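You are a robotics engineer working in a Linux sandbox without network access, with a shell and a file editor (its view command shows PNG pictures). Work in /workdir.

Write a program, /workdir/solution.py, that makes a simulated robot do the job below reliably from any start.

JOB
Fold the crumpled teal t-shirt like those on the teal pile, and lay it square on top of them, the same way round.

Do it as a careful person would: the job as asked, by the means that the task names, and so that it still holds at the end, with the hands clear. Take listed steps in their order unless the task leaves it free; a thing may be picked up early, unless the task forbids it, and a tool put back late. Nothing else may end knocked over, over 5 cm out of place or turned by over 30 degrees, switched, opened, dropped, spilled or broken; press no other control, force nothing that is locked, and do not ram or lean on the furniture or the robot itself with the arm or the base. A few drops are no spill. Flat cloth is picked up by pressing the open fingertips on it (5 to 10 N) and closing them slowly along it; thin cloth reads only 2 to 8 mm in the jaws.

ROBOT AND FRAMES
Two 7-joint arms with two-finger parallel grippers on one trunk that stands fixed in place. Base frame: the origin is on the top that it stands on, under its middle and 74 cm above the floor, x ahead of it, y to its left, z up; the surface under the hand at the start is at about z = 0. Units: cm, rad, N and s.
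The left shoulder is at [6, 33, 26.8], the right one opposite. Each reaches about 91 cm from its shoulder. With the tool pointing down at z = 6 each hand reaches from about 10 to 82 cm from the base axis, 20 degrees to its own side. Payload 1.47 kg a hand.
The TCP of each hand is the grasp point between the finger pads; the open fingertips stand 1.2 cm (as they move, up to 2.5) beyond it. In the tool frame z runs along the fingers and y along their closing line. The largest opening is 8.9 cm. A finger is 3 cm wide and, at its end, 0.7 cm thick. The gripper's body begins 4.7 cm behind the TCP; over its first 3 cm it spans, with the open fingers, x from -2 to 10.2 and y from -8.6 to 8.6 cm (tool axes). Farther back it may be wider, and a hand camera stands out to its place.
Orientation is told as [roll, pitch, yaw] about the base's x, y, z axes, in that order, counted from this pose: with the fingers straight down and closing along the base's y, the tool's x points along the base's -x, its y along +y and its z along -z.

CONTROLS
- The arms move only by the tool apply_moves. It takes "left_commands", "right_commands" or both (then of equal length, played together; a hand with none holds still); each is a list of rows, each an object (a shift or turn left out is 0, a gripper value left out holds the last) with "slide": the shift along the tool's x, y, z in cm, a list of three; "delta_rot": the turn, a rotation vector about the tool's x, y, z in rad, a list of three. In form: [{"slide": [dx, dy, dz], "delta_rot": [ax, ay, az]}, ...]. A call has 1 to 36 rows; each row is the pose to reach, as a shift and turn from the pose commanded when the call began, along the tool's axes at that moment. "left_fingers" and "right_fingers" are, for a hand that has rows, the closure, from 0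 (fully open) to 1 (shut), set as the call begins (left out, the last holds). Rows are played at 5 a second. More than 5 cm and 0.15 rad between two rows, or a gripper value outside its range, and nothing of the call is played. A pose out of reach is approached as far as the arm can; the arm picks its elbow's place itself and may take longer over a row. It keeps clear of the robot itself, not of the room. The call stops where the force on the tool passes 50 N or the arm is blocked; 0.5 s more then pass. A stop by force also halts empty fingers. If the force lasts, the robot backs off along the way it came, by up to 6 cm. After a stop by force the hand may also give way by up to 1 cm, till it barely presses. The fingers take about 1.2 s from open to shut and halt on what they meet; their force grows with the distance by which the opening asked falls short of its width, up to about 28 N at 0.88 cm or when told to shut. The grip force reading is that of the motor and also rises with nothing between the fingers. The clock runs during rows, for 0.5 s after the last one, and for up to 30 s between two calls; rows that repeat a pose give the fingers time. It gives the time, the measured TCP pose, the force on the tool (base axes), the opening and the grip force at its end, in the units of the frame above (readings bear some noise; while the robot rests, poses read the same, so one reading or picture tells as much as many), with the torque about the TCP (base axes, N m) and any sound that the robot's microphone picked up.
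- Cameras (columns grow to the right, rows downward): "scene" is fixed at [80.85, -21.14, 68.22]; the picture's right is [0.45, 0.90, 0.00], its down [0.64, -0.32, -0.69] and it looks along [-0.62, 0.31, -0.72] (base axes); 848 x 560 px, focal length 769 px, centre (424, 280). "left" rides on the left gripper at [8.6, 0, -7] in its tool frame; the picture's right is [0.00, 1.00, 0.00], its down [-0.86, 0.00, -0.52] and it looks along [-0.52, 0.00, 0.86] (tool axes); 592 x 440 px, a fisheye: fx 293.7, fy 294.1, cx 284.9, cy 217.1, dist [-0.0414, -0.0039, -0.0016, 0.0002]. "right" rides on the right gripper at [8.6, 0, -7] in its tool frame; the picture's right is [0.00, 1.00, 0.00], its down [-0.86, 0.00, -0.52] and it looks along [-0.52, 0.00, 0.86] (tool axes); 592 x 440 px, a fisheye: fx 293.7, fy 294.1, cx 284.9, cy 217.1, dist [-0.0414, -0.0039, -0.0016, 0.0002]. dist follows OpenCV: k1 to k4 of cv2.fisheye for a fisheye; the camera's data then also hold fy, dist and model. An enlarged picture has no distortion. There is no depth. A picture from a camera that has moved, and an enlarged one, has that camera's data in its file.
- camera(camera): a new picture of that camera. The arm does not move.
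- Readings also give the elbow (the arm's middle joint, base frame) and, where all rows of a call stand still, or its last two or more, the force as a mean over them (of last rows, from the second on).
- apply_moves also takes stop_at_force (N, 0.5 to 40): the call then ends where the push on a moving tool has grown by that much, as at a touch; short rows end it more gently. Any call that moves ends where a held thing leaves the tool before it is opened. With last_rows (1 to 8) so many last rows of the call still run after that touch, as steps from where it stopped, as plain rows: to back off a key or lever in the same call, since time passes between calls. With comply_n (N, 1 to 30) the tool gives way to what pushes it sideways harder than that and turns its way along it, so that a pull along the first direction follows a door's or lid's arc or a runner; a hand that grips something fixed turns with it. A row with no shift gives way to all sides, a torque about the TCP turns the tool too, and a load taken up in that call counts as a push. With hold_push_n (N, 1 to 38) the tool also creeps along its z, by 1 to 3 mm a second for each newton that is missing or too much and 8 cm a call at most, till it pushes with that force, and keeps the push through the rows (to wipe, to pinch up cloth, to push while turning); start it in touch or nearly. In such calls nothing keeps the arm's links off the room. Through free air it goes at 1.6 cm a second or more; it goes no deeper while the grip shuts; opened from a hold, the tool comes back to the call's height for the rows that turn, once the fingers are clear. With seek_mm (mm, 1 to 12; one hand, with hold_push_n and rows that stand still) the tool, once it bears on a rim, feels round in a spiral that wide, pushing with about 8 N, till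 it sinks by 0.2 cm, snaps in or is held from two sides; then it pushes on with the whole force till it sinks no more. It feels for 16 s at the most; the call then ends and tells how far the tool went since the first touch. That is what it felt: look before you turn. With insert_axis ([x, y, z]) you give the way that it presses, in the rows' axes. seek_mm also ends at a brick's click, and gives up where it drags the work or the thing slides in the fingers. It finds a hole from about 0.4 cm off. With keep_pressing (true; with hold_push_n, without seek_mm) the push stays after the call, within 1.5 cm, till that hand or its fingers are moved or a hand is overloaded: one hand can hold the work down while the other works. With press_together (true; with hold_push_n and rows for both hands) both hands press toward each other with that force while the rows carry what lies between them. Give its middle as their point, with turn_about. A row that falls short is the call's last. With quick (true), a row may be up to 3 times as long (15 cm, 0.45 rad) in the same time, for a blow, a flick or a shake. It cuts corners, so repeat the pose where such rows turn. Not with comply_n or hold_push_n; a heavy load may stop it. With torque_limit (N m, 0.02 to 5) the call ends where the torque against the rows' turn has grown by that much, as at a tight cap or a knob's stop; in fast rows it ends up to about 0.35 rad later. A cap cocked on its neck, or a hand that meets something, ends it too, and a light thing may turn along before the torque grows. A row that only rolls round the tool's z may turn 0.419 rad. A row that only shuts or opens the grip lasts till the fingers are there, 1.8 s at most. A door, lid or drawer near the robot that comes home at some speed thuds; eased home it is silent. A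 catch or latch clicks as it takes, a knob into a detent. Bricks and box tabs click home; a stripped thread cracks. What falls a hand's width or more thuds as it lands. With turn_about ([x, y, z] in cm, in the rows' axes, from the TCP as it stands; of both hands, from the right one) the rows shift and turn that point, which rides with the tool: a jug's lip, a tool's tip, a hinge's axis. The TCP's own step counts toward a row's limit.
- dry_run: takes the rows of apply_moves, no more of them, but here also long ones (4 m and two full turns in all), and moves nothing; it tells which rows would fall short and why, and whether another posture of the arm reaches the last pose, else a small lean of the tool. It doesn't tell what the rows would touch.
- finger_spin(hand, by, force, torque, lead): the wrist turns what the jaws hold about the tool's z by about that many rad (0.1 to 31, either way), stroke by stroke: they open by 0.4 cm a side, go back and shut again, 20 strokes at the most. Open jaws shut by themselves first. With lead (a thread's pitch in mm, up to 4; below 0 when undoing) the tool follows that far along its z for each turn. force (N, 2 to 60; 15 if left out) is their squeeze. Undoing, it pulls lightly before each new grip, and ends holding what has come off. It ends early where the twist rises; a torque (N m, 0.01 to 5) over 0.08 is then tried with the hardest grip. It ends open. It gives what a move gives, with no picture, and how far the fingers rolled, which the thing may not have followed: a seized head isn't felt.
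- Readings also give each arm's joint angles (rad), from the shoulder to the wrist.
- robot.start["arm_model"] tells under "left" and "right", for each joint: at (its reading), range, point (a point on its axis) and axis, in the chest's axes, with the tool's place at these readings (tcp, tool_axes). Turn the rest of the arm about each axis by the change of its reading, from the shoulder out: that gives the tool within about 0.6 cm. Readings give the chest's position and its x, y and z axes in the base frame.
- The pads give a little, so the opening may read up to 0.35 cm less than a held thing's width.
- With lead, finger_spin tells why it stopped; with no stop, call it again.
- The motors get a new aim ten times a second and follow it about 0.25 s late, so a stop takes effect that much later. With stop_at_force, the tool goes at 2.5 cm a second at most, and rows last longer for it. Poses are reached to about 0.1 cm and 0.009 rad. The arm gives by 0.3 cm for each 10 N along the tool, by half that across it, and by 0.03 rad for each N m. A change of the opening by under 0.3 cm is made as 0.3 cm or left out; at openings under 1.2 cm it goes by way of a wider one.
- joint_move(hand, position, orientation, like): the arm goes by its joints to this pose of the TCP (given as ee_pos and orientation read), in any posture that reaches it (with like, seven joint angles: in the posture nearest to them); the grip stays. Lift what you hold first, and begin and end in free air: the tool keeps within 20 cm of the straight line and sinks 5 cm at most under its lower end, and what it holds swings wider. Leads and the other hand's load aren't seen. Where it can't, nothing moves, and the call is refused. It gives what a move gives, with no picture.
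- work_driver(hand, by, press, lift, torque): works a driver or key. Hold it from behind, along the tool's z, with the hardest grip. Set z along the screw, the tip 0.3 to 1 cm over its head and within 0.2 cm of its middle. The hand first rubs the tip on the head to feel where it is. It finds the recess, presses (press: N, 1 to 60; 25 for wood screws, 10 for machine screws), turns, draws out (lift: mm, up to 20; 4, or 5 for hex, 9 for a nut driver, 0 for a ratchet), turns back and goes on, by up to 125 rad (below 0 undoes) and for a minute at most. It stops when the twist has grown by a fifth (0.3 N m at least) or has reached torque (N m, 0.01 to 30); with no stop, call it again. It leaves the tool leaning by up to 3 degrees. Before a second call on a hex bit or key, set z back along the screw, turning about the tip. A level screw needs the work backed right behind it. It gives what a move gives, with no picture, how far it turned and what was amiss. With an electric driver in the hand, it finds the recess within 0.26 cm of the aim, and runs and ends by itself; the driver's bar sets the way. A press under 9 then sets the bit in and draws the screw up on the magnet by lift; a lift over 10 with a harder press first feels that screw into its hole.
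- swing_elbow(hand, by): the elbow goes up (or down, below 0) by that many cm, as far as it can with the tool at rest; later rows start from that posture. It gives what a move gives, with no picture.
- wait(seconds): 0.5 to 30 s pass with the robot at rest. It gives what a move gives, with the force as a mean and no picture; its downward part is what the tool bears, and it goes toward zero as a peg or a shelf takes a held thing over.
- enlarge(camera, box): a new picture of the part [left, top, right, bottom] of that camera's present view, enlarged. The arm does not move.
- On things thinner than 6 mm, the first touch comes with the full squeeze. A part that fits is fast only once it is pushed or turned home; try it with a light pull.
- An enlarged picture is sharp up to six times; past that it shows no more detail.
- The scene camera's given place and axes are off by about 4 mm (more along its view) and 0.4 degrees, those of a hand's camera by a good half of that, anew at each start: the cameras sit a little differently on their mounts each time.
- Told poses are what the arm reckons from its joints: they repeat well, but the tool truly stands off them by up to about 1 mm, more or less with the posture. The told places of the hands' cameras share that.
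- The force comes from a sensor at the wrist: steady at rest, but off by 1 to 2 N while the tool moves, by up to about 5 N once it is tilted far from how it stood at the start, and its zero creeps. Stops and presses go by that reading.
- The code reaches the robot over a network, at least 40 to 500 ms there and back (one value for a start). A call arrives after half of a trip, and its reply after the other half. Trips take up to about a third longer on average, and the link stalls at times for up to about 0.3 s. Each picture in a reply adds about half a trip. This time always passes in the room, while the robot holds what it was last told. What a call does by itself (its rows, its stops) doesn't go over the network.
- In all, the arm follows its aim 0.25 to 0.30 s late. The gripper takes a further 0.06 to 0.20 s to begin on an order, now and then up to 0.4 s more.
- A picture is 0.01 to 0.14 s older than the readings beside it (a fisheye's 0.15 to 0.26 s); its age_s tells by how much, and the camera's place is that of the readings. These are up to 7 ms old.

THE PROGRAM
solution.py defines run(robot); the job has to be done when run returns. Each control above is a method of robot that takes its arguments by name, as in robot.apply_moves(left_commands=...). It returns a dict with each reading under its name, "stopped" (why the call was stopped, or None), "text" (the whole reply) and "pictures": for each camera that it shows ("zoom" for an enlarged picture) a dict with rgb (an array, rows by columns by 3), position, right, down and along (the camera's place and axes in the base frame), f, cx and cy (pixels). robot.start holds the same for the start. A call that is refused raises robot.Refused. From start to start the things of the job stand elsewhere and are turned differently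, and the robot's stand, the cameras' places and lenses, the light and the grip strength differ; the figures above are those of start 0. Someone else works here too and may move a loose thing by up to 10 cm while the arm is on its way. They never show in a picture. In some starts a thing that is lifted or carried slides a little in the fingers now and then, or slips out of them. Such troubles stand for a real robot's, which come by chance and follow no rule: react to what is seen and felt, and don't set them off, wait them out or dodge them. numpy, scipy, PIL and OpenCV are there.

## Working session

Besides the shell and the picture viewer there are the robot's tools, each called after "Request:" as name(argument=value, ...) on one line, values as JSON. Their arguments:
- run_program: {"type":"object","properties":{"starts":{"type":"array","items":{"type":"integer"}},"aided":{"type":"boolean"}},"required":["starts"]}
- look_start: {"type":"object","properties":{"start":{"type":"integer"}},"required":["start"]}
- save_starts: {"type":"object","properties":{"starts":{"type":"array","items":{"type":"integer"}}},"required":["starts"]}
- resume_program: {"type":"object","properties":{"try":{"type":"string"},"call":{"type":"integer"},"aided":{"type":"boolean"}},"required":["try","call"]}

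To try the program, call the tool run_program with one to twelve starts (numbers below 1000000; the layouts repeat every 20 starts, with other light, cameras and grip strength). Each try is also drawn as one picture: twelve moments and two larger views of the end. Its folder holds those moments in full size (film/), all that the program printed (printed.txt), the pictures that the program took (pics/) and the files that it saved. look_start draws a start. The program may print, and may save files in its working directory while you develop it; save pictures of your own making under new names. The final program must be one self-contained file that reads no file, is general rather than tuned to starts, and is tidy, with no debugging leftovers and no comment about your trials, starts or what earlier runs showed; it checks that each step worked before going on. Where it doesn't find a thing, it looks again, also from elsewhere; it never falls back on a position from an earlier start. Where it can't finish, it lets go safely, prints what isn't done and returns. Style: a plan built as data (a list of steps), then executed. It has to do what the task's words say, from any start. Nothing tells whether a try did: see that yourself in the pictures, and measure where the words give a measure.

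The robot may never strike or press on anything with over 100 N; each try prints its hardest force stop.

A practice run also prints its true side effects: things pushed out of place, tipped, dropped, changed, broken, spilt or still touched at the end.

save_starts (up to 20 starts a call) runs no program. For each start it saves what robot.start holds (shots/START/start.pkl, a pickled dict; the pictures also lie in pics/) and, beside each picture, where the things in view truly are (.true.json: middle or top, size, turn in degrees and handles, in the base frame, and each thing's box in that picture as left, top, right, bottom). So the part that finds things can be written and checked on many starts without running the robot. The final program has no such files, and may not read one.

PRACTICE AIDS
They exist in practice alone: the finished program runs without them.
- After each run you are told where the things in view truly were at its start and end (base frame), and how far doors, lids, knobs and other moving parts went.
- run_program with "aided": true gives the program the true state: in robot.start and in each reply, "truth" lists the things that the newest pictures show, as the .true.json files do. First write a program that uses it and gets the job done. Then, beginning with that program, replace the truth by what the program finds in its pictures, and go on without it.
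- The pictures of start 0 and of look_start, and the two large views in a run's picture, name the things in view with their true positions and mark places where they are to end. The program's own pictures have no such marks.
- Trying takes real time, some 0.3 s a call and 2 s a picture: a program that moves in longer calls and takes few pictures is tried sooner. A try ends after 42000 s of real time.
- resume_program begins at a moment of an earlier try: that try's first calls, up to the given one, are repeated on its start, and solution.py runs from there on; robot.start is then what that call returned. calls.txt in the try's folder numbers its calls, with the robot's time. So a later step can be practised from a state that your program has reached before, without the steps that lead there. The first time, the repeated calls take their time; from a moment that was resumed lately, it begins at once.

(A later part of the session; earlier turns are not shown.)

View /workdir/w/o.jpg

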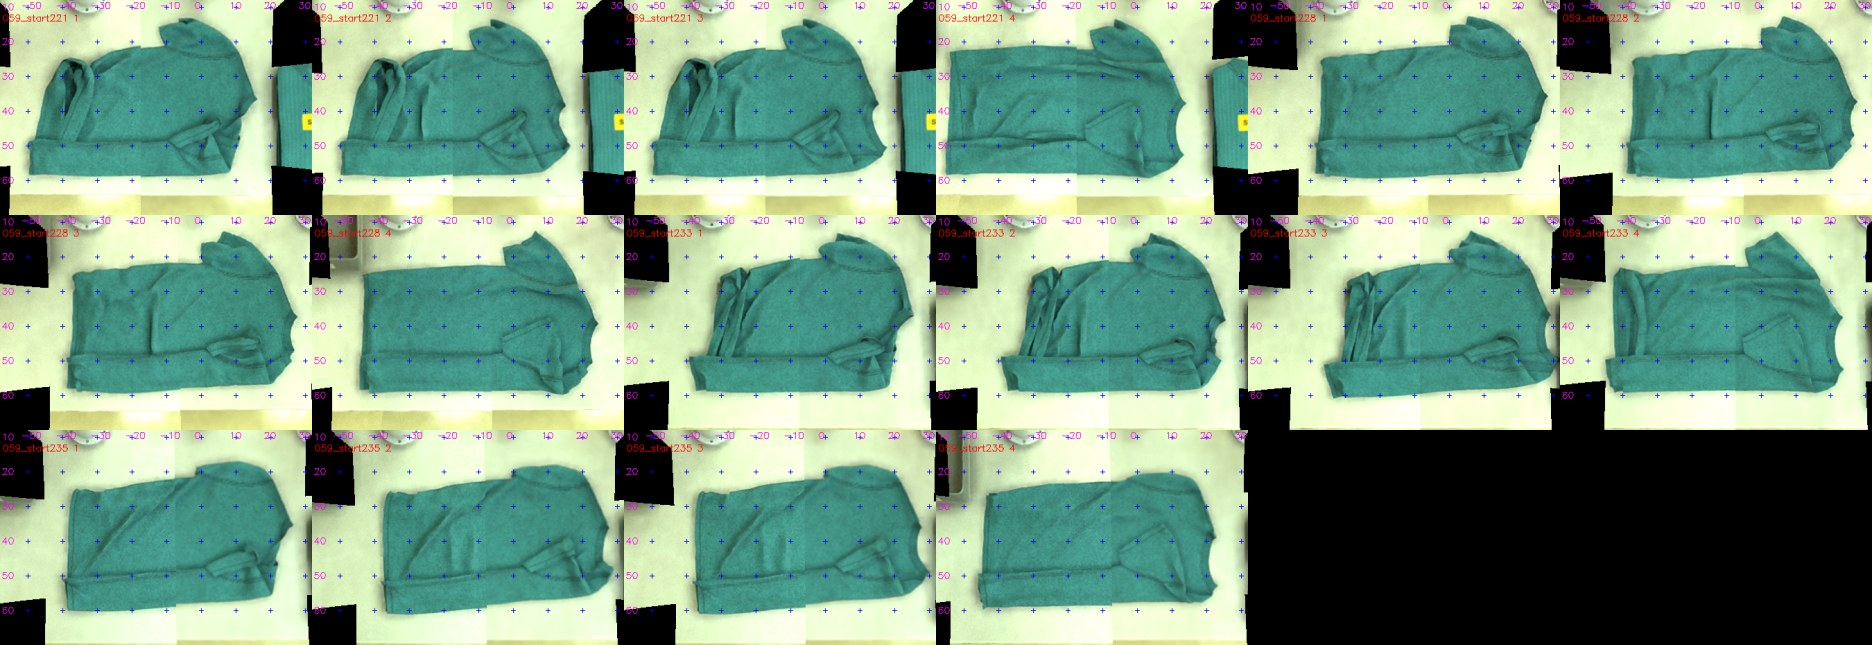

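```bash
cd /workdir && wc -l src/*.py && cat w/v.py w/e.py && cat src/a_head.py src/b_poses.py
```

```text
   23 src/a_head.py
  145 src/b_poses.py
  275 src/c_arms.py
  141 src/d_see.py
   25 src/dev0.py
  110 src/e_read.py
  462 src/f_job.py
 1181 total
def vary():
    if START % 2: P["deep"] = 8.6
def resume2(job):
    pass
LAY = {1: (42, 35), 4: (47, 50), 7: (47, 35), 8: (42, 50), 16: (42, 50), 19: (42, 50), 11: (42, 45), 12: (37, 45), 18: (47, 50)}
def say(text):
    print("SAY", text); builtins.print(text[:150])
def resume(job):
    c = np.array(LAY.get(START % 20, (47, 45)), float)
    job.pile = Pile(Frame(c + (0.4, 0), BASE.u), 35.3, 28.2, 3.5, Frame(c + (0.8, 0), BASE.u)); job.bench = Frame(np.array([min(43.5, c[0] + 6), min(c[1] - 19.4, 26)]), BASE.u)
    resume2(job)
real_run = run
def run(robot):
    np.set_printoptions(precision=2, suppress=True, legacy="1.25")
    vary(); real_run(Spy(robot))
"""Fold the crumpled teal t-shirt and lay it square on the teal pile.

The shirt is hung up by a cuff and the hem corner below it, and laid face down beside the pile.
Both sides are folded in and the hem is folded up. The packet is then lifted by its fold, which
turns it face up as it is laid on the pile. Lengths are in cm, in the base frame.
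"""
from contextlib import suppress
from dataclasses import dataclass

import cv2
import numpy as np
from scipy.ndimage import map_coordinates
from scipy.spatial.transform import Rotation


class Trouble(Exception):
    """A step did not work."""


class Flaw(Trouble):
    """A step worked, but not neatly."""


# ------------------------------------------------------------------ poses
HANDS = ("left", "right")
SIDE = {"left": 1, "right": -1}
SHOULDER = {hand: np.array([6.0, 33.0 * side, 26.8]) for hand, side in SIDE.items()}
EASY_POSTURE = {"left": [0.5, -0.4, -0.1, 2.1, 0.2, 1.3, -1.2], "right": [0.2, -0.4, -0.2, 2.1, 0.0, 1.5, -1.5]}
DOWN = np.diag([-1.0, 1.0, -1.0])              # the tool's axes at zero roll, pitch and yaw
UP = np.array([0.0, 0.0, 1.0])
CAMERA = np.array([8.6, 0.0, -7.0])            # in the tool frame
WIDEST = 8.9
TIPS = 2.5                                     # shut fingertips beyond the TCP
WRIST = 24.7                                   # behind the TCP
ARM = 62.5                                     # from shoulder to wrist, nearly straight
HAND_BALLS = np.array([[0, 0, 0, 3], [0, 3, -8, 4.5], [0, -3, -8, 4.5], [*CAMERA, 2.3], [0, 0, -17, 5.5]])


def unit(v):
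    return np.asarray(v, float) / np.linalg.norm(v)


def left_of(v):
    return np.array([-v[1], v[0]])


def heading(v):
    return np.arctan2(v[1], v[0])


def xyz(xy, z):
    return np.array([xy[0], xy[1], z], float)


def turn(rotvec):
    return Rotation.from_rotvec(rotvec).as_matrix()


def upright(yaw):
    return turn(UP * yaw) @ DOWN


def closing_along(hand, line):
    """Upright axes whose fingers close along a level line, in the range that the wrist likes."""
    yaw = (heading(line) - np.pi / 2) * SIDE[hand] % np.pi
    return upright(yaw * SIDE[hand])


def lean(axes, toward, angle):
    """Tip the fingers toward a level direction."""
    return turn(np.cross(unit(xyz(toward, 0)), UP) * angle) @ axes


def strain(hand, tcp, axes):
    """How far from the shoulder the wrist has to be for this pose."""
    way = tcp - WRIST * axes[:, 2] - SHOULDER[hand]
    along = way @ axes[:, 2]
    return np.hypot(along, np.linalg.norm(way - along * axes[:, 2]) - 7.6)


def tips_at(hand, point, axes, toward=None):
    """The pose with the shut fingertips at a point, leaning as far as the arm's reach demands."""
    toward = point - SHOULDER[hand] if toward is None else toward
    for angle in np.arange(0, 1.31, 0.02):
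        leaning = lean(axes, toward, angle)
        tcp = point - TIPS * leaning[:, 2]
        if strain(hand, tcp, leaning) <= ARM:
            break
    for arm, shoulder in SHOULDER.items():
        room = 25 if arm == hand else 16
        while tcp[2] < 22 and np.linalg.norm((tcp - WRIST * leaning[:, 2] - shoulder)[:2]) < room and leaning[2, 2] < -0.8:
            leaning = lean(leaning, shoulder - point, 0.02)
            tcp = point - TIPS * leaning[:, 2]
    return tcp, leaning


def reaches(hand, point, axes):
    return strain(hand, *tips_at(hand, point, axes)) <= ARM


def arc(hand, start, end, axes, tilt, z, rise=0.8, spin=0.0):
    """Poses that swing the fingertips over a fold line; z holds the first and last height."""
    radius, way = np.linalg.norm(end - start) / 2, []
    for part in np.linspace(0, 1, 9)[1:]:
        place = start + (end - start) * (1 - np.cos(np.pi * part)) / 2
        height = np.interp(part, [0, 0.5], z) + rise * radius * np.sin(np.pi * part)
        way.append(tips_at(hand, xyz(place, height), lean(turn(UP * spin * min(1, 2 * part)) @ axes, start - end, tilt * part ** 0.5)))
    return way


def tips_beyond(opening):
    return np.interp(opening, [2.7, 4.0, 5.3, 7.1, WIDEST], [TIPS, 2.4, 2.25, 1.85, 1.2])


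def pinch_pose(hand, xy, axes, opening, floor):
    """The pose with the open fingertips astride a place and the lowest of them at a height."""
    sideways = left_of(axes[:2, 1])
    sideways = sideways * np.sign(sideways @ (xy - SHOULDER[hand][:2]))
    _, axes = tips_at(hand, xyz(xy, floor + 0.5), axes, sideways)
    drop = abs(axes[2, 1]) * (opening / 2 + 0.5) + abs(axes[2, 0]) * 1.2
    return xyz(xy, floor + drop) - tips_beyond(opening) * axes[:, 2], axes


def rows_through(starts, ways, step):
    """Cut each hand's way into equally many rows that are short enough to be played."""
    rows = {hand: [starts[hand]] for hand in ways}
    for goals in zip(*ways.values()):
        legs = {}
        for hand, (tcp, axes) in zip(ways, goals):
            here, now = rows[hand][-1]
            legs[hand] = here, now, tcp - here, Rotation.from_matrix(axes @ now.T).as_rotvec()
        count = max(max(np.linalg.norm(shift) / step, np.linalg.norm(spin) / 0.13) for _, _, shift, spin in legs.values())
        for part in np.linspace(0, 1, int(count) + 2)[1:]:
            for hand, (here, now, shift, spin) in legs.items():
                rows[hand].append((here + shift * part, turn(spin * part) @ now))
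    return {hand: way[1:] for hand, way in rows.items()}


def hand_gap(one, other):
    """The free space between two hands in these poses."""
    a, b = (tcp + HAND_BALLS[:, :3] @ axes.T for tcp, axes in (one, other))
    return (np.linalg.norm(a[:, None] - b, axis=2) - HAND_BALLS[:, 3] - HAND_BALLS[:, 3:]).min()


@dataclass
class Frame:
    """Level axes on the table: u across the shirt, v along it toward its collar."""
    origin: np.ndarray
    u: np.ndarray

    @property
    def v(self):
        return left_of(self.u)

    def place(self, a, b):
        return self.origin + a * self.u + b * self.v

    def local(self, xy):
        return (xy - self.origin) @ np.column_stack([self.u, self.v])

    def axes(self, hand):
        """Upright, closing along u, with the camera on the side of the other hand."""
        return upright(heading(self.u) + SIDE[hand] * np.pi / 2)


BASE = Frame(np.zeros(2), np.array([1.0, 0.0]))
```

```bash
cd /workdir && cat src/c_arms.py
```

```text
# ------------------------------------------------------------------ arms
class Arms:
    """The robot's controls in terms of base-frame poses, with a watch on what the hands hold."""

    def __init__(self, robot):
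        self.robot = robot
        self.state = robot.start
        self.holding = set()
        self.trail = []                        # both hands' poses since the cloth was taken

    def pose(self, hand):
        angles = self.state[hand + "_orientation"]
        return np.array(self.state[hand + "_ee_pos"], float), Rotation.from_euler("xyz", angles).as_matrix() @ DOWN

    def tips(self, hand):
        tcp, axes = self.pose(hand)
        return tcp + TIPS * axes[:, 2]

    def has_cloth(self, hand):
        return self.state[hand + "_gripper_width"] > 0.02

    def play(self, rows, opening=None, **call):
        """One call of apply_moves; rows maps hands to lists of poses."""
        poses = [rows.get(hand) or [self.pose(hand)] * max(map(len, rows.values())) for hand in HANDS]
        gap_now = hand_gap(*map(self.pose, HANDS))
        if min(map(hand_gap, *poses)) < min(0.5, gap_now - 0.1):
            raise Trouble("the hands would meet")
        for hand, way in rows.items():
            tcp, axes = self.pose(hand)
            call[hand + "_commands"] = [{"slide": (axes.T @ (p - tcp)).tolist(),
                                         "delta_rot": Rotation.from_matrix(axes.T @ r).as_rotvec().tolist()} for p, r in way]
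            if opening is not None:
                call[hand + "_fingers"] = 1 - opening / WIDEST
        self.trail = self.trail + [tuple(map(self.pose, HANDS))] if self.holding else []
        self.state = self.robot.apply_moves(**call)
        if self.holding and not self.state["stopped"]:
            self.trail += list(zip(*poses))[1::2]
        lost = {hand for hand in self.holding if not self.has_cloth(hand)}
        self.holding -= lost
        if lost:
            raise Trouble("the cloth slipped out of the " + " and ".join(sorted(lost)) + " hand")
        if self.state["stopped"]:
            raise Trouble("a move was stopped: " + str(self.state["stopped"]))

    def move(self, ways, opening=None, step=4.5, rest=0):
        """Take the hands through their lists of poses; a row that falls short is passed over."""
        misses = 0
        while True:
            rows = rows_through({hand: self.pose(hand) for hand in ways}, ways, step)
            rows = {hand: way + way[-1:] * rest for hand, way in rows.items()}
            count = len(next(iter(rows.values())))
            self.play({hand: way[:36] for hand, way in rows.items()}, opening)
            done = min(count, 36)
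            if "out of reach" in self.state["text"]:
                misses += 1
                off = np.max([[np.linalg.norm(p - self.pose(hand)[0]) for p, _ in way[:36]] for hand, way in rows.items()], 0)
                done = len(off) - np.argmin(off[::-1])
                if off.min() > 3 or misses > 5:
                    raise Trouble("a pose is out of reach")
            if done >= count - rest:
                return
            ways = {hand: way[done:count - rest] for hand, way in rows.items()}
            opening, step = None, step + 0.1

    def grip(self, hands, opening, rows):
        self.play({hand: [self.pose(hand)] * rows for hand in hands}, opening)

    def put_back(self):
        """Carry what is still held back the way it came, let go, and raise the hands."""
        held, self.holding = self.holding, set()
        if held and self.trail:
            self.move(dict(zip(HANDS, zip(*self.trail[::-1]))))
        Release(opening=5).do(self)

    def withdraw(self):
        """End with empty hands clear of the work, as far as the arms still can."""
        for step in (self.put_back, lambda: self.grip(HANDS, WIDEST, 4), lambda: self.unwind("left"), lambda: self.unwind("right")):
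            with suppress(Trouble, self.robot.Refused):
                step()

    def unwind(self, hand, posture=None):
        """Raise an empty hand and take it by its joints to an easy posture, if the other arm leaves room."""
        tcp, axes = self.pose(hand)
        way = tcp[:2] - SHOULDER[hand][:2]
        place = SHOULDER[hand][:2] + unit(way) * np.clip(np.linalg.norm(way), 35, 55)
        with suppress(Trouble, self.robot.Refused):
            if tcp[2] < 24:
                self.move({hand: [(xyz(tcp, 26), axes)]})
            self.state = self.robot.joint_move(hand=hand, position=[*place, 32.0], like=posture or EASY_POSTURE[hand],
                                               orientation=[0, 0, SIDE[hand] * np.pi / 2])

    def awkward(self, hand):
        joints = self.state[hand + "_joint angles"]
        return abs(joints[1]) > 1.2 or abs(joints[2]) > 1.2 or abs(joints[4]) > 1.6 or not 0 < joints[5] < 2.6

    def feel(self, hand, point, axes):
        """The height of what lies a little below a point."""
        self.move({hand: [tips_at(hand, point + rise * UP, axes) for rise in (8, 0)]}, 0)
        self.play({hand: [self.pose(hand)] * 20}, hold_push_n=4)
        height = self.tips(hand)[2] + 0.1
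        self.move({hand: [tips_at(hand, point + 15 * UP, axes)]})
        return height

    def picture(self, hand):
        return self.robot.camera(camera=hand)["pictures"][hand]

    def close_up(self, hand, point, half):
        """An enlarged picture of what lies within `half` of a point."""
        whole = self.picture(hand)
        u, v = project(whole, point)
        size = half * whole["f"] / np.linalg.norm(point - whole["position"])
        box = np.clip([u - size, v - size, u + size, v + size], 0, whole["rgb"].shape[1::-1] * 2)
        return self.robot.enlarge(camera=hand, box=box.astype(int).tolist())["pictures"]["zoom"]

    def hover(self, spots, frame, height=38):
        """Hold the open hands' cameras over places on the table, as near as they reach."""
        ways = {}
        for hand, spot in spots.items():
            if self.awkward(hand):
                self.unwind(hand)
            axes = lean(frame.axes(hand), -SIDE[hand] * frame.v, 0.35)
            tcp = xyz(spot - (axes @ CAMERA)[:2], height)
            while strain(hand, tcp, axes) > ARM - 1:
                tcp = tcp - xyz(unit((tcp - SHOULDER[hand])[:2]), 0)
            ways[hand] = [(tcp, axes)]
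        self.move(ways, WIDEST, rest=1)

    def look(self, spots, frame):
        self.hover(spots, frame)
        return [self.picture(hand) for hand in spots]

    def run(self, steps):
        for step in steps:
            step.do(self)


@dataclass
class Move:
    """Take the hands through lists of poses."""
    ways: dict
    opening: float = None
    step: float = 4.5
    rest: int = 0

    def do(self, arms):
        arms.move(self.ways, self.opening, self.step, self.rest)


@dataclass
class Pinch:
    """Come down on the cloth and shut the fingers, again if they catch too little or too much."""
    spots: dict                                # hand: (place, tool axes)
    opening: float
    floor: float = 0.05                        # the height of the lowest fingertip
    deeper: float = 0.15
    thinnest: float = 0.0
    thickest: float = 2.0
    inward: tuple = (0, 0)                     # the way to more cloth
    rake: bool = False                         # the finger on that side stays in place
    shirt: object = None                       # as it was seen; it must still lie there

    def do(self, arms):
        floor, further = dict.fromkeys(self.spots, self.floor), 0
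        for attempt in range(4):
            opening = self.opening + 2 * further
            poses = {hand: pinch_pose(hand, xy + np.multiply(self.inward, further), axes, opening, floor[hand])
                     for hand, (xy, axes) in self.spots.items() if hand not in arms.holding}
            if attempt:
                arms.grip(poses, 4, 1)
            arms.move({hand: [(tcp + 5 * UP, axes)] for hand, (tcp, axes) in poses.items()}, opening, rest=1)
            if self.shirt and not all(self.shirt.still_in(arms.picture(hand)) for hand in poses):
                raise Trouble("the shirt has been moved")
            arms.play({hand: [(tcp + rise * UP, axes) for rise in (2.5, 0)] for hand, (tcp, axes) in poses.items()}, stop_at_force=20)
            rise = max(0, tips_beyond(4.4) - tips_beyond(opening))
            closing = np.minimum(np.arange(1, opening * 0.67 + 3) / (opening * 0.67), 1)
            shift = xyz(unit(self.inward), 0) * opening / 2 if self.rake else 0
            arms.play({hand: [(tcp + rise * min(1, 2 * part) * UP + part * shift, axes) for part in closing]
                       for hand, (tcp, axes) in poses.items()}, 0)
            weak = [hand for hand in poses if arms.has_cloth(hand) and arms.state[hand + "_grip_force"] < 15]
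            if weak:
                arms.grip(weak, 0, 3)
            for hand in poses:
                width = arms.state[hand + "_gripper_width"]
                if not arms.has_cloth(hand):
                    floor[hand] -= self.deeper
                elif self.thinnest < width < self.thickest or attempt == 3:
                    arms.holding.add(hand)
                elif width >= self.thickest:
                    floor[hand] += 0.7 * self.deeper
            if arms.holding >= set(self.spots):
                return
            further = min(further + (1 if self.thinnest else 0.25), 2)
        raise Trouble("the fingers did not catch the cloth")


@dataclass
class Gather:
    """Add the cloth that lies ahead to what the hands hold: one finger pins, the other reaches out and draws in."""
    pins: dict                                 # hand: (place, tool axes)
    ahead: np.ndarray
    opening: float

    def poses(self, openings, slope, floor):
        """The hands' poses at these openings; the reaching finger is at the floor when wide open, the pinning one higher by the slope."""
        ways = {}
        for hand, (place, axes) in self.pins.items():
            tcp, axes = pinch_pose(hand, place + self.ahead * self.opening / 2, lean(axes, -self.ahead, slope / self.opening), self.opening, floor)
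            ways[hand] = [(tcp - xyz(self.ahead * (self.opening - max(w, 0.9)) / 2, 0) - (tips_beyond(w) - tips_beyond(self.opening)) * axes[:, 2], axes)
                          for w in openings]
        return ways

    def do(self, arms):
        held = {hand: arms.state[hand + "_gripper_width"] for hand in self.pins}
        openings = np.clip(np.arange(1.5, self.opening + 4.5, 1.5), 0, self.opening)
        for floor in (0, -0.15, -0.3):
            arms.holding.clear()
            for opening in np.linspace(0, self.opening, 5)[1:]:
                arms.move(self.poses([opening], -1.6, P["pin"]), opening)
            arms.play(rows_through({hand: arms.pose(hand) for hand in HANDS}, self.poses([self.opening], P["pin"], floor), 1), stop_at_force=20)
            arms.move(self.poses(self.opening - openings, P["pin"], floor), 0)
            arms.grip(HANDS, 0, 3)
            if all(arms.state[hand + "_gripper_width"] > width + 0.1 for hand, width in held.items()):
                arms.holding.update(self.pins)
                return
        raise Trouble("the shoulders were not caught")


@dataclass
class Slide:
    """Press the shut fingertips on the cloth and slide it along."""
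    strokes: dict                              # hand: (start, end, tool axes)
    height: float                              # just above the cloth

    def do(self, arms):
        def at(part, rise=0):
            return {hand: [tips_at(hand, xyz(start + (end - start) * part, self.height + rise), axes)]
                    for hand, (start, end, axes) in self.strokes.items()}
        arms.move(at(0, 8), 0)
        arms.move(at(0), step=2.5)
        here = {hand: arms.pose(hand) for hand in self.strokes}
        arms.play({hand: [here[hand]] * 8 + way for hand, way in rows_through(here, at(1), 0.5).items()}, hold_push_n=3)
        arms.move({hand: [(arms.pose(hand)[0] + 10 * UP, arms.pose(hand)[1])] for hand in self.strokes}, step=2.5)


@dataclass
class Tauten:
    """Draw the hands apart till the pull of the cloth between them has grown by so much."""
    pull: float
    shares: tuple = (1, 1)                     # cm a step, for the left and the right hand
    most: int = 8

    def do(self, arms):
        line = unit(xyz(arms.pose("left")[0] - arms.pose("right")[0], 0))
        pulls = []
        for _ in range(self.most):
            pulls.append(np.subtract(arms.state["right_ft_force"], arms.state["left_ft_force"]) @ line / 2)
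            if pulls[-1] - min(pulls) > self.pull:
                return
            arms.move({hand: [(arms.pose(hand)[0] + SIDE[hand] * share * line, arms.pose(hand)[1])]
                       for hand, share in zip(HANDS, self.shares)})


@dataclass
class Release:
    """Open the fingers a little, draw them out of the cloth and rise."""
    hands: tuple = HANDS
    opening: float = 3.1

    def do(self, arms):
        arms.holding -= set(self.hands)
        arms.grip(self.hands, self.opening, 2 if self.opening < 4 else 4)
        poses = {hand: arms.pose(hand) for hand in self.hands}
        arms.move({hand: [(tcp - 4 * axes[:, 2] + rise * UP, axes) for rise in (0.5, 8)] for hand, (tcp, axes) in poses.items()})
```

```bash
cd /workdir && sed -n 1,420p src/f_job.py
```

```text
# ------------------------------------------------------------------ the job
SEARCH = [((45, 34), (45, -14)), ((65, 35), (60, -10)), ((30, 55), (30, -45)), ((55, 60), (55, -45))]
SHIRT_LENGTH = 67
DESCENT = [(60, 0.3), (50, 0.3), (38, 0.3), (24, 0.3), (23, 0.1), (22, -0.1), (14, -0.05), (2.5, 0)]
P = dict(depth=0.7, out=8.0, far_cuff=16.2, far_hem=15.7, tau=0.3, tau2=0.0, h2=40, off=dict(left=1.2, right=-0.8), grip=(12.4, 12), lift=18, let=4, tilt2=0.3, ahead=0.022, label=-1.7, over=0.25, flip=3.5, half=11.7, open=6, spin=0.785, stretch=0.7, drag=1.05, stop=24.5, sweeps=[[(-3, -8), (-3, 8), (-7, -8), (-7, 8)], [(-5, -10), (-5, 0), (-5, 10)]], push=4, behind=1.1, pin=0.9, outside=0.8, drop=28, tilt=0.35, turn=-1, run=9.5, deep=7.7, hem_in=0.6, hem_side=2.0, hem_jaw=3.6, hem_lean=0.1, brush=1.5, unskew=[(24, 1), (23, 0.33), (22, -0.33), (14, -0.17)], low=1.7, stroke=4.5, scene=False)


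class Job:
    """What is known of the pile and the shirt."""

    def __init__(self, robot):
        self.arms = Arms(robot)
        self.pile = self.bench = self.blob = self.flat = None
        self.attempt = 0

    def see_pile(self, pile):
        """Measure the pile from two places above it."""
        for _ in range(3):
            frame = Frame(pile.frame.origin, pile.frame.u * np.sign(pile.frame.u[0]))
            pics = [self.arms.look({"left": frame.place(a, 4)}, frame)[0] for a in (-5, 5)]
            top = np.median(relief(pics, frame.origin, 7, 1.5)[1])
            view = TopView(pics, top - 0.5)
            blobs = [blob for blob in view.blobs() if blob.print_area > 20]
            if blobs:
                blob = min(blobs, key=lambda blob: np.linalg.norm(blob.middle - frame.origin))
                pile = Pile.of(blob, top)
                pile.label = view.label(pile.frame.origin, pile.frame.u)
                if blob.whole:
                    xy, heights = relief(pics, pile.label.place(-11, 0), 10, 0.8)
                    pile.collar = np.percentile(heights[(abs(pile.label.local(xy) - (-11, 0)) < (2.5, 8)).all(-1)], 80)
                    print("collar height %.1f top %.1f" % (pile.collar, top))
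                    save_pics("pile%03d" % self.arms.robot.n, pics)
                    return pile
        raise Trouble("the pile could not be measured")

    def see_shirt(self, middle, half, z=0.6):
        """Look down on both ends of the shirt; look further afield if it isn't wholly in view."""
        frame, pics = self.bench, []
        for attempt in range(len(SEARCH) + 2):
            pics += self.arms.look({hand: middle + SIDE[hand] * (half + 5 * (attempt % 3)) * frame.v for hand in HANDS}, frame)
            blobs = TopView(pics, z).blobs(self.pile)
            if blobs and blobs[0].whole:
                self.blob = blobs[0]
                save_pics("look%03d" % self.arms.robot.n, pics)
                return self.blob
            middle = blobs[0].middle if blobs else np.mean(SEARCH[attempt % len(SEARCH)], 0)
        raise Trouble("the shirt was not found")

    def see_flat(self, length, z=0.6):
        middle = (self.flat.frame.place(-15, -length / 2) if self.flat else self.bench.place(-2, -length / 2))
        self.flat = Flat(self.see_shirt(middle, max(length / 2 - 10, 10), z), self.bench)
        return self.flat


def survey(job):
    """Find the pile and the heap, and choose the place beside the pile where the folding is done."""
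    pics = []
    for hand in HANDS:
        job.arms.unwind(hand)
    for spots in SEARCH:
        pics += job.arms.look(dict(zip(HANDS, np.array(spots, float))), BASE)
        blobs = sorted(TopView(pics, 2).blobs(), key=lambda blob: -blob.print_area * blob.fill)
        if len(blobs) > 1 and blobs[0].print_area > 40:
            break
    else:
        raise Trouble("the pile and the shirt were not both found")
    pile = job.pile = job.see_pile(Pile.of(blobs[0], 2))
    job.height = job.arms.feel("left", xyz(pile.frame.place(-8, 0), pile.top + 1.8), pile.frame.axes("left"))
    print("felt", job.height)
    job.blob = max(blobs[1:], key=lambda blob: blob.area)
    robot = pile.frame.local(BASE.origin)
    job.bench = Frame(pile.frame.place(min(robot[0] + 43.5, pile.length / 2 - 12),
                                       min(robot[1] + 26, -pile.width / 2 - 5.5)), pile.frame.u)
    print("pile", pile, "bench", job.bench)
    return []


def take_cuff(job):
    arms, bench = job.arms, job.bench
    heap = Heap(job.see_shirt(job.blob.middle, 12))
    pics = []
    for a, b in ((5, 0), (0, 2), (-5, 0)):
        spots = {"left": heap.cuff + a * bench.u + b * bench.v}
        arms.hover(spots if pics else {**spots, "right": heap.hem - 30 * bench.v}, bench, 26)
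        pics.append(arms.close_up("left", xyz(heap.cuff, 5), 9))
    if not job.blob.still_in(arms.picture("left")):
        raise Trouble("the shirt has been moved")
    crest, uphill, height = sleeve_crest(pics, heap.cuff)
    print("cuff", heap.cuff, crest, height, "hem", heap.hem)
    job.heap = heap
    axes = closing_along("left", unit(uphill + 1.7 * heap.inward))
    return [Pinch({"left": (crest + 0.3 * uphill, axes)}, 4.0, height - P["depth"], deeper=0.5, thinnest=0.13, thickest=0.38, shirt=job.blob),
            Move({"left": [tips_at("left", xyz(crest, height + 6), axes),
                           tips_at("left", xyz(crest - 16 * bench.u + 4 * bench.v, 17.5), axes)]})]


def take_hem(job):
    heap = job.heap
    return [Pinch({"right": (heap.hem, closing_along("right", heap.inward))}, 4.4, 0.3)]


def hang(job):
    arms, bench = job.arms, job.bench
    ends = {"left": bench.place(-6, -9), "right": bench.place(-6, -60)}
    halfway = {"left": xyz(ends["left"], 32), "right": xyz(arms.tips("right")[:2] - 12 * bench.v, 13)}
    return [Move({hand: [tips_at(hand, halfway[hand], arms.pose(hand)[1]),
                         tips_at(hand, xyz(ends[hand], 51.5), bench.axes(hand))] for hand in HANDS}, rest=1),
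            Tauten(0.55)]


def span_of(arms):
    return np.linalg.norm(arms.tips("left") - arms.tips("right"))


def check_hang(job):
    job.span = span_of(job.arms)
    print("span", job.span)
    if not 48 < job.span < 62:
        raise Trouble("the shirt does not hang by one side")


def holding_up(hand, bench, a, b, height):
    """The pose of a hand that holds the shirt up; high up it leans toward the other one."""
    axes = lean(bench.axes(hand), -SIDE[hand] * bench.v, np.clip((height - 35) / 45, 0, 0.7))
    return tips_at(hand, xyz(bench.place(a, b), height), axes)


def descent(bench, ends, stations, nearest=-np.inf):
    """Ways that roll the hanging shirt out on the table till the hands are at their ends.

    Each station is the left hand's height and a skew. With a skew, the collar's end comes down
    first and hangs in under its hand.
    """
    nearest = max(nearest, bench.local(BASE.origin)[0] + 16)
    ways = {hand: [] for hand in HANDS}
    for left, skew in stations:
        way = np.array([np.cos(skew), -np.sin(skew)])
        for hand, height in zip(HANDS, (left, max(left + (ends["right"] - ends["left"]) @ way, 2.5))):
            a, b = ends[hand] - P["drag"] * height * way
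            ways[hand].append(holding_up(hand, bench, max(a, nearest), b, height))
    return ways


def lay_out(job):
    """Lay the shirt down away from the robot, and raise the side that the hands hold."""
    bench, span, out = job.bench, job.span - 1, P["out"]
    job.ends = {"left": np.array([32.3, -10.8]), "right": np.array([32.3 - out, -10.8 - np.sqrt(span ** 2 - out ** 2)])}
    down = descent(bench, job.ends, DESCENT)
    return [Move({hand: down[hand][:1] for hand in HANDS}, rest=3),
            Move({hand: down[hand][1:] for hand in HANDS}),
            Move({hand: way[:4] for hand, way in over_far_side(job, 0, 0).items()}, step=3, rest=1)]


def over_far_side(job, collar, tilt):
    """The hands' arcs over the far side's crease, for a collar at this place across the bench."""
    bench, creases = job.bench, {"left": P["far_cuff"] + collar, "right": P["far_hem"]}
    return {hand: arc(hand, bench.place(a, b), bench.place(2 * creases[hand] - a, b), bench.axes(hand), tilt, (2, 2))
            for hand, (a, b) in job.ends.items()}


def find_collar(job):
    pics = [job.arms.picture("left")]
    save_pics("mid%03d" % job.arms.robot.n, pics)
    view = TopView(pics, 0.6, shut=True)
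    a, b = np.moveaxis(job.bench.local(view.xy), 2, 0)
    view.teal &= (abs(a) < 13) & (b > -15)
    blobs = view.blobs(job.pile)
    job.collar = neck_of(blobs[0], job.bench) if blobs else None
    print("collar at", job.collar)


def fold_far_side(job):
    """Lay the raised side over by as much as the collar's place and the pile's width ask."""
    ways = over_far_side(job, np.clip(0.7 * (job.collar or 0), -3.5, 2), 0.35)
    return [Move({hand: way[4:] for hand, way in ways.items()}, step=3), Release()]


def open_collar(job):
    """If the collar's far half lies folded onto the back, slide it from under the folded side and tip it over."""
    flat = job.flat
    if flat.collar() is not None:
        return []
    frame, axes = flat.frame, flat.frame.axes("left")
    a = np.clip(flat.points[np.argmax(flat.points[:, 1]), 0] + 12.5, -12, -8)
    flap, back = frame.place(a, flat.ends(a)[1] - 3), frame.place(a - 5, flat.top - 36)
    steps, top = [], flat.top
    if not job.attempt:
        steps = [Slide({"left": (flap, flap + frame.u + 3 * frame.v, axes), "right": (back, back - 4 * frame.v, frame.axes("right"))}, 1.5)]
        top -= 3.5
    way = [tips_at("left", xyz(frame.place(a + out, top + b), z), axes) for out, b, z in ((0, -9, 8), (0, -9, 1.3), (1.5, 1.5, 0.9), (1.5, 1.5, 10))]
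    return steps + [Move({"left": way[:1]}, 1.5), Move({"left": way[1:]}, step=1.5)]


def check_open(job):
    if job.flat.collar() is None and job.see_flat(66).collar() is None:
        raise Flaw("the collar lies folded over")


def take_far_side(job):
    """Pinch both ends of the folded side and hang the shirt by it, so that curls fall out."""
    flat, bench = job.flat, job.bench
    frame = flat.frame
    hem, shoulder = flat.ends(-2)
    places = {"left": frame.place(-1.2, shoulder - 2), "right": frame.place(-1.2, hem + 3 + 4.5 * (job.attempt % 2))}
    spots = {hand: (place, lean(frame.axes(hand), -frame.u, 0.15)) for hand, place in places.items()}
    job.shoulder = shoulder - 2 - flat.top - 3 * (flat.collar() is None)
    span = np.linalg.norm(places["left"] - places["right"]) - 1.5
    ends = {"left": np.array([13, job.shoulder]), "right": np.array([13, job.shoulder - span])}
    return [Pinch(spots, 4.4, 0.0, thinnest=0.3, inward=-frame.u, shirt=flat.blob), Move(descent(bench, ends, [(10, 0), (33, 0), (P["h2"], 0)], -21), rest=4),
            Tauten(0.55, (0.5, 0.5))]


def lay_again(job):
    bench, span = job.bench, span_of(job.arms) - 0.5
    ends = {"left": np.array([13, job.shoulder]), "right": np.array([13, job.shoulder - span])}
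    down = descent(bench, ends, [(38, 0), (32, 0), (22, 0), (12, 0)], -21)
    for hand in HANDS:
        down[hand].append(tips_at(hand, xyz(bench.place(*ends[hand]), 1.5), lean(bench.axes(hand), -bench.u, 0.5)))
    return [Move(down), Release()]


def see_spread(job):
    job.flat = None
    tell(job.see_flat(66))


def check_face_down(job):
    see_spread(job)
    flat = job.flat
    if flat.collar() is None or not 56 < flat.length < 74 or flat.blob.print_area > 10 or np.ptp(flat.sides(flat.top - 35)) < 32:
        raise Trouble("the shirt does not lie spread out face down")


def check_laid(job):
    check_face_down(job)
    if job.flat.top - np.median([job.flat.ends(a)[0] for a in range(-30, -2)]) < SHIRT_LENGTH - 2.5:
        raise Flaw("the hem is curled")


def tell(flat):
    print("flat", flat.frame, "len %.1f" % flat.length, "med %.1f" % (flat.top - np.median([flat.ends(a)[0] for a in range(-20, -2)])), "collar", flat.collar(), "sides", [np.round(flat.sides(b), 1).tolist() for b in np.arange(-6, flat.end, -9)])


def fold_near_side(job):
    """Pinch the near shoulder and hem corner, and fold that side over so that the collar is in the middle."""
    flat = job.flat
    frame = flat.frame
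    collar = flat.collar()
    job.width = np.clip(-2 * collar, job.pile.width - 0.5, job.pile.width + 0.7)
    corner = flat.sides(flat.end + 4)[0]
    places = {"left": (collar - 21, flat.ends(collar - 21)[1] - 2.5), "right": (corner + 1.2, flat.ends(corner + 2)[0] + 2.5)}
    print("near", places, "width", job.width)
    spots, over = {}, {}
    for hand, (a, b) in places.items():
        spots[hand] = frame.place(a, b), lean(frame.axes(hand), frame.u, 0.1)
        b += SIDE[hand] * P["stretch"]
        over[hand] = arc(hand, frame.place(a, b), frame.place(-2 * (job.width + P["off"][hand]) - a, b), frame.axes(hand), 0.4, (0.8, 1.5), 0.7)
    return [Pinch(spots, 4.4, 0.1, shirt=flat.blob), Move(over, step=2.5), Release()]


def fold_sleeve(job):
    """Turn in what the near sleeve sticks out beyond the side."""
    flat = job.flat
    frame = flat.frame
    side = -job.width
    cuff = flat.sticking_out(side)
    print("cuff", cuff, "side", side)
    if cuff is None:
        return []
    start, end = frame.place(*cuff), frame.place(flat.collar() + P["flip"], flat.top - 17)
    return [Pinch({"left": (start, lean(frame.axes("left"), frame.u, 0.1))}, 4.0, 0.1, shirt=flat.blob),
            Move({"left": arc("left", start, end, frame.axes("left"), 0.4, (1, 2.5), 0.6)}, step=3), Release(("left",))]


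def check_strip(job):
    flat = job.see_flat(66)
    tell(flat)
    if flat.collar() is None or abs(np.ptp(flat.sides(flat.end + 10)) - job.width) > 6:
        raise Trouble("the sides are not folded in")


def check_sleeve(job):
    check_strip(job)
    if job.flat.sticking_out(-job.width) is not None:
        raise Flaw("a sleeve sticks out")


def bring_hem_nearer(job):
    """Make a pleat across the strip, so that the left hand reaches its hem; folding the hem up pulls it out again."""
    flat = job.flat
    frame = flat.frame
    carry, upright_hand = 9, astride("left", frame.v, 0.1)
    while carry < 24 and strain("left", xyz(frame.place(2 - job.width, flat.end + carry - 1), TIPS), upright_hand) > ARM:
        carry += 1
    print("carry", carry); job.carry = carry
    spots, over, b = {}, {}, flat.end + min(19, 26 - carry / 2)
    for hand, side in zip(HANDS, flat.sides(b)):
        start = frame.place(side + 1.2 * SIDE[hand], b)
        spots[hand] = start, lean(frame.axes(hand), SIDE[hand] * frame.u, 0.1)
        over[hand] = arc(hand, start, start + carry * frame.v, frame.axes(hand), 0, (1, 2.5), 0.8)
    return [Move({hand: [tips_at(hand, xyz(place, 20), axes)] for hand, (place, axes) in spots.items()}, 4.4),
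            Pinch(spots, 4.4, 0.0, shirt=flat.blob), Move(over, step=3), Release()]


def astride(hand, forward, tilt):
    """Tool axes for holding an edge that lies square to a level direction, leaning that way."""
    return lean(upright(heading(forward) + np.pi / 2 + (0.2 if hand == "right" else 0)), forward, tilt)


def shoulder_places(flat):
    """For each hand, the point on the strip's shoulder seam where it is to be held."""
    centre = np.mean([flat.sides(flat.top - b) for b in (9, 14, 19)])
    across = {hand: centre - SIDE[hand] * P["half"] for hand in HANDS}
    return {hand: flat.frame.place(a, flat.ends(a)[1]) for hand, a in across.items()}


def fold_up_hem(job):
    """Pinch the strip's hem corners and carry them to just short of its shoulders."""
    flat, arms = job.flat, job.arms
    frame = flat.frame
    job.pile = job.see_pile(job.pile)
    arms.unwind("left", [-0.4, -0.3, -0.2, 2.0, 0.0, 1.4, -2.0])
    arms.unwind("right")
    spots, over = {}, {}
    for (hand, seam), side in zip(shoulder_places(flat).items(), flat.sides(flat.end + 4)):
        start = frame.place(side + P["hem_side"] * SIDE[hand], flat.ends(side + 2 * SIDE[hand])[0] + P["hem_in"])
        end = frame.place(frame.local(seam)[0], flat.top - P["deep"])
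        axes = astride(hand, frame.v, 0)
        spots[hand] = start, lean(axes, frame.v, P["hem_lean"])
        over[hand] = arc(hand, start, end, axes, 0.65 if hand == "left" else 0.1, (1, 4), 30 / np.linalg.norm(end - start))[:-1]
        over[hand] += [tips_at(hand, xyz(end, z), axes) for z in (3.5, 1.3)]
    approach = {"left": [tips_at("left", xyz(spots["left"][0] + 35 * frame.v, 22), frame.axes("left"))],
                "right": [tips_at("right", xyz(spots["right"][0], 22), frame.axes("right"))]}
    return [Move(approach, 4.4), Pinch(spots, P["hem_jaw"], 0.0, thinnest=0.13, inward=0.5 * frame.v, shirt=flat.blob), Move(over, step=3.5, rest=1), Peek()]


def holding_shoulders(stations):
    """Both hands' ways through (place between the hands, height, level direction faced, forward lean)."""
    return {hand: [tips_at(hand, xyz(centre + SIDE[hand] * P["half"] * left_of(forward), height), astride(hand, forward, tilt))
                   for centre, height, forward, tilt in stations] for hand in HANDS}


def lift_packet(job):
    """Gather the shoulders in beside the hem, lift the packet, and turn it to hang face forward over the pile."""
    flat, pile = job.flat, job.pile
    u, v = pile.frame.u, flat.frame.v
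    seams = shoulder_places(flat)
    pins = {hand: flat.frame.place(flat.frame.local(seam)[0], flat.top - P["deep"]) for hand, seam in seams.items()}
    jaw = min(max((seams[hand] - pins[hand]) @ v for hand in HANDS) + P["outside"], WIDEST)
    middle, above = sum(pins.values()) / 2, pile.frame.place(0, -3)
    print("pins", pins, "seams", seams, "jaw", jaw)
    stations = [(middle - 2 * v, 10, v, 0), (middle - 8 * v, 24, v, 0), (middle - 10 * v + 3 * u, 35, unit(3 * v + u), 0),
                ((middle + above) / 2 + 2 * u, 37, unit(v + 3 * u), 0), (above, 37, u, 0.2)]
    return [Gather({hand: (pin, astride(hand, v, 0)) for hand, pin in pins.items()}, v, jaw), Peek(), Move(holding_shoulders(stations), rest=3)]


def over_pile(job, path):
    """The hands' ways through (distance short of the pile's fold, height above its top, forward lean)."""
    pile = job.pile
    frame = Frame(pile.frame.place(pile.length / 2, 0), pile.frame.u)
    stations = []
    for short, height, tilt in path:
        while not reaches("right", xyz(frame.place(-short, -P["half"]), pile.top + height), astride("right", frame.u, tilt)):
            short += 0.25
        stations.append((frame.place(-short, 0), pile.top + height, frame.u, tilt))
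    return holding_shoulders(stations)


def lay_down_packet(job):
    """Swing the packet's fold out over the pile's far end, and draw it back as it is laid down."""
    u, drop, stop, tilt = job.pile.frame.u, P["drop"], P["stop"], P["tilt"]
    out = over_pile(job, [(P["turn"], drop + 3, 0.4)])
    start = {hand: [(tcp - xyz(P["run"] * u, 0), axes)] for hand, [(tcp, axes)] in out.items()}
    swing = {hand: [(tcp - sink * UP, axes) for sink in (0, 4.5, 9)] for hand, [(tcp, axes)] in out.items()}
    return [Move(start, rest=8), Move(swing, step=4.8), Peek(),
            Move(over_pile(job, [(stop - 17, 16.5, 0.3), (stop - 10, 11, 0.3), (stop - 4, 6.5, tilt), (stop, 3, tilt)]), step=3), Peek(),
            Release(opening=6), Peek()]


def draw_shoulders(job):
    """Take the shoulders alone and draw them back till the print lies over the pile's; the fold rolls up to the pile's end."""
    frame, label = job.pile.frame, job.packet.label
    u, (a, b) = frame.u, P["grip"]
    spots, ways = {}, {}
    for hand, side in SIDE.items():
        start = frame.place(frame.local(label.place(-a, side * b))[0], side * b)
        end = frame.place(P["label"] - a, side * (b + 0.2))
        spots[hand] = start - 2.4 * u, astride(hand, u, 0.15)
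        path = [(start, 4, 0.15)] + [(end + P["ahead"] * h ** 2 * u, h, P["tilt2"]) for h in np.linspace(P["lift"], P["let"], 4)]
        ways[hand] = [tips_at(hand, xyz(place, job.height + z), astride(hand, u, tilt)) for place, z, tilt in path]
    return [Move({hand: [tips_at(hand, xyz(place, 22), axes)] for hand, (place, axes) in spots.items()}, 4.8),
            Pinch(spots, 4.8, job.height + P["over"], deeper=0.05, inward=2 * u, rake=True), Peek(), Move(ways, step=2), Release(opening=5.5)]


def see_packet(job):
    job.arms.move({"right": [(xyz(job.bench.place(-5, -20), 30), astride("right", job.pile.frame.u, 0))]})
    job.packet = job.see_pile(job.pile)
    lab = job.packet.label
    print("label", job.pile.frame.local(lab.origin) - job.pile.frame.local(job.pile.label.origin), "%.1f" % np.degrees(heading(lab.u) - heading(job.pile.frame.u)))
    truth(job.arms.robot, "packet")


class Peek:
    def do(self, arms):
        arms.robot.camera(camera="left")
        if P["scene"]: arms.robot.camera(camera="right"); arms.robot.camera(camera="scene")
        truth(arms.robot, "peek")


@dataclass
class Stage:
    """A part of the job. Its functions look, check, or return the steps that the arms take next."""
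    name: str
    parts: list
    look_again: object = None                  # before a new attempt that follows a mishap
    attempts: int = 3

    def do(self, job):
        for job.attempt in range(self.attempts):
            try:
```

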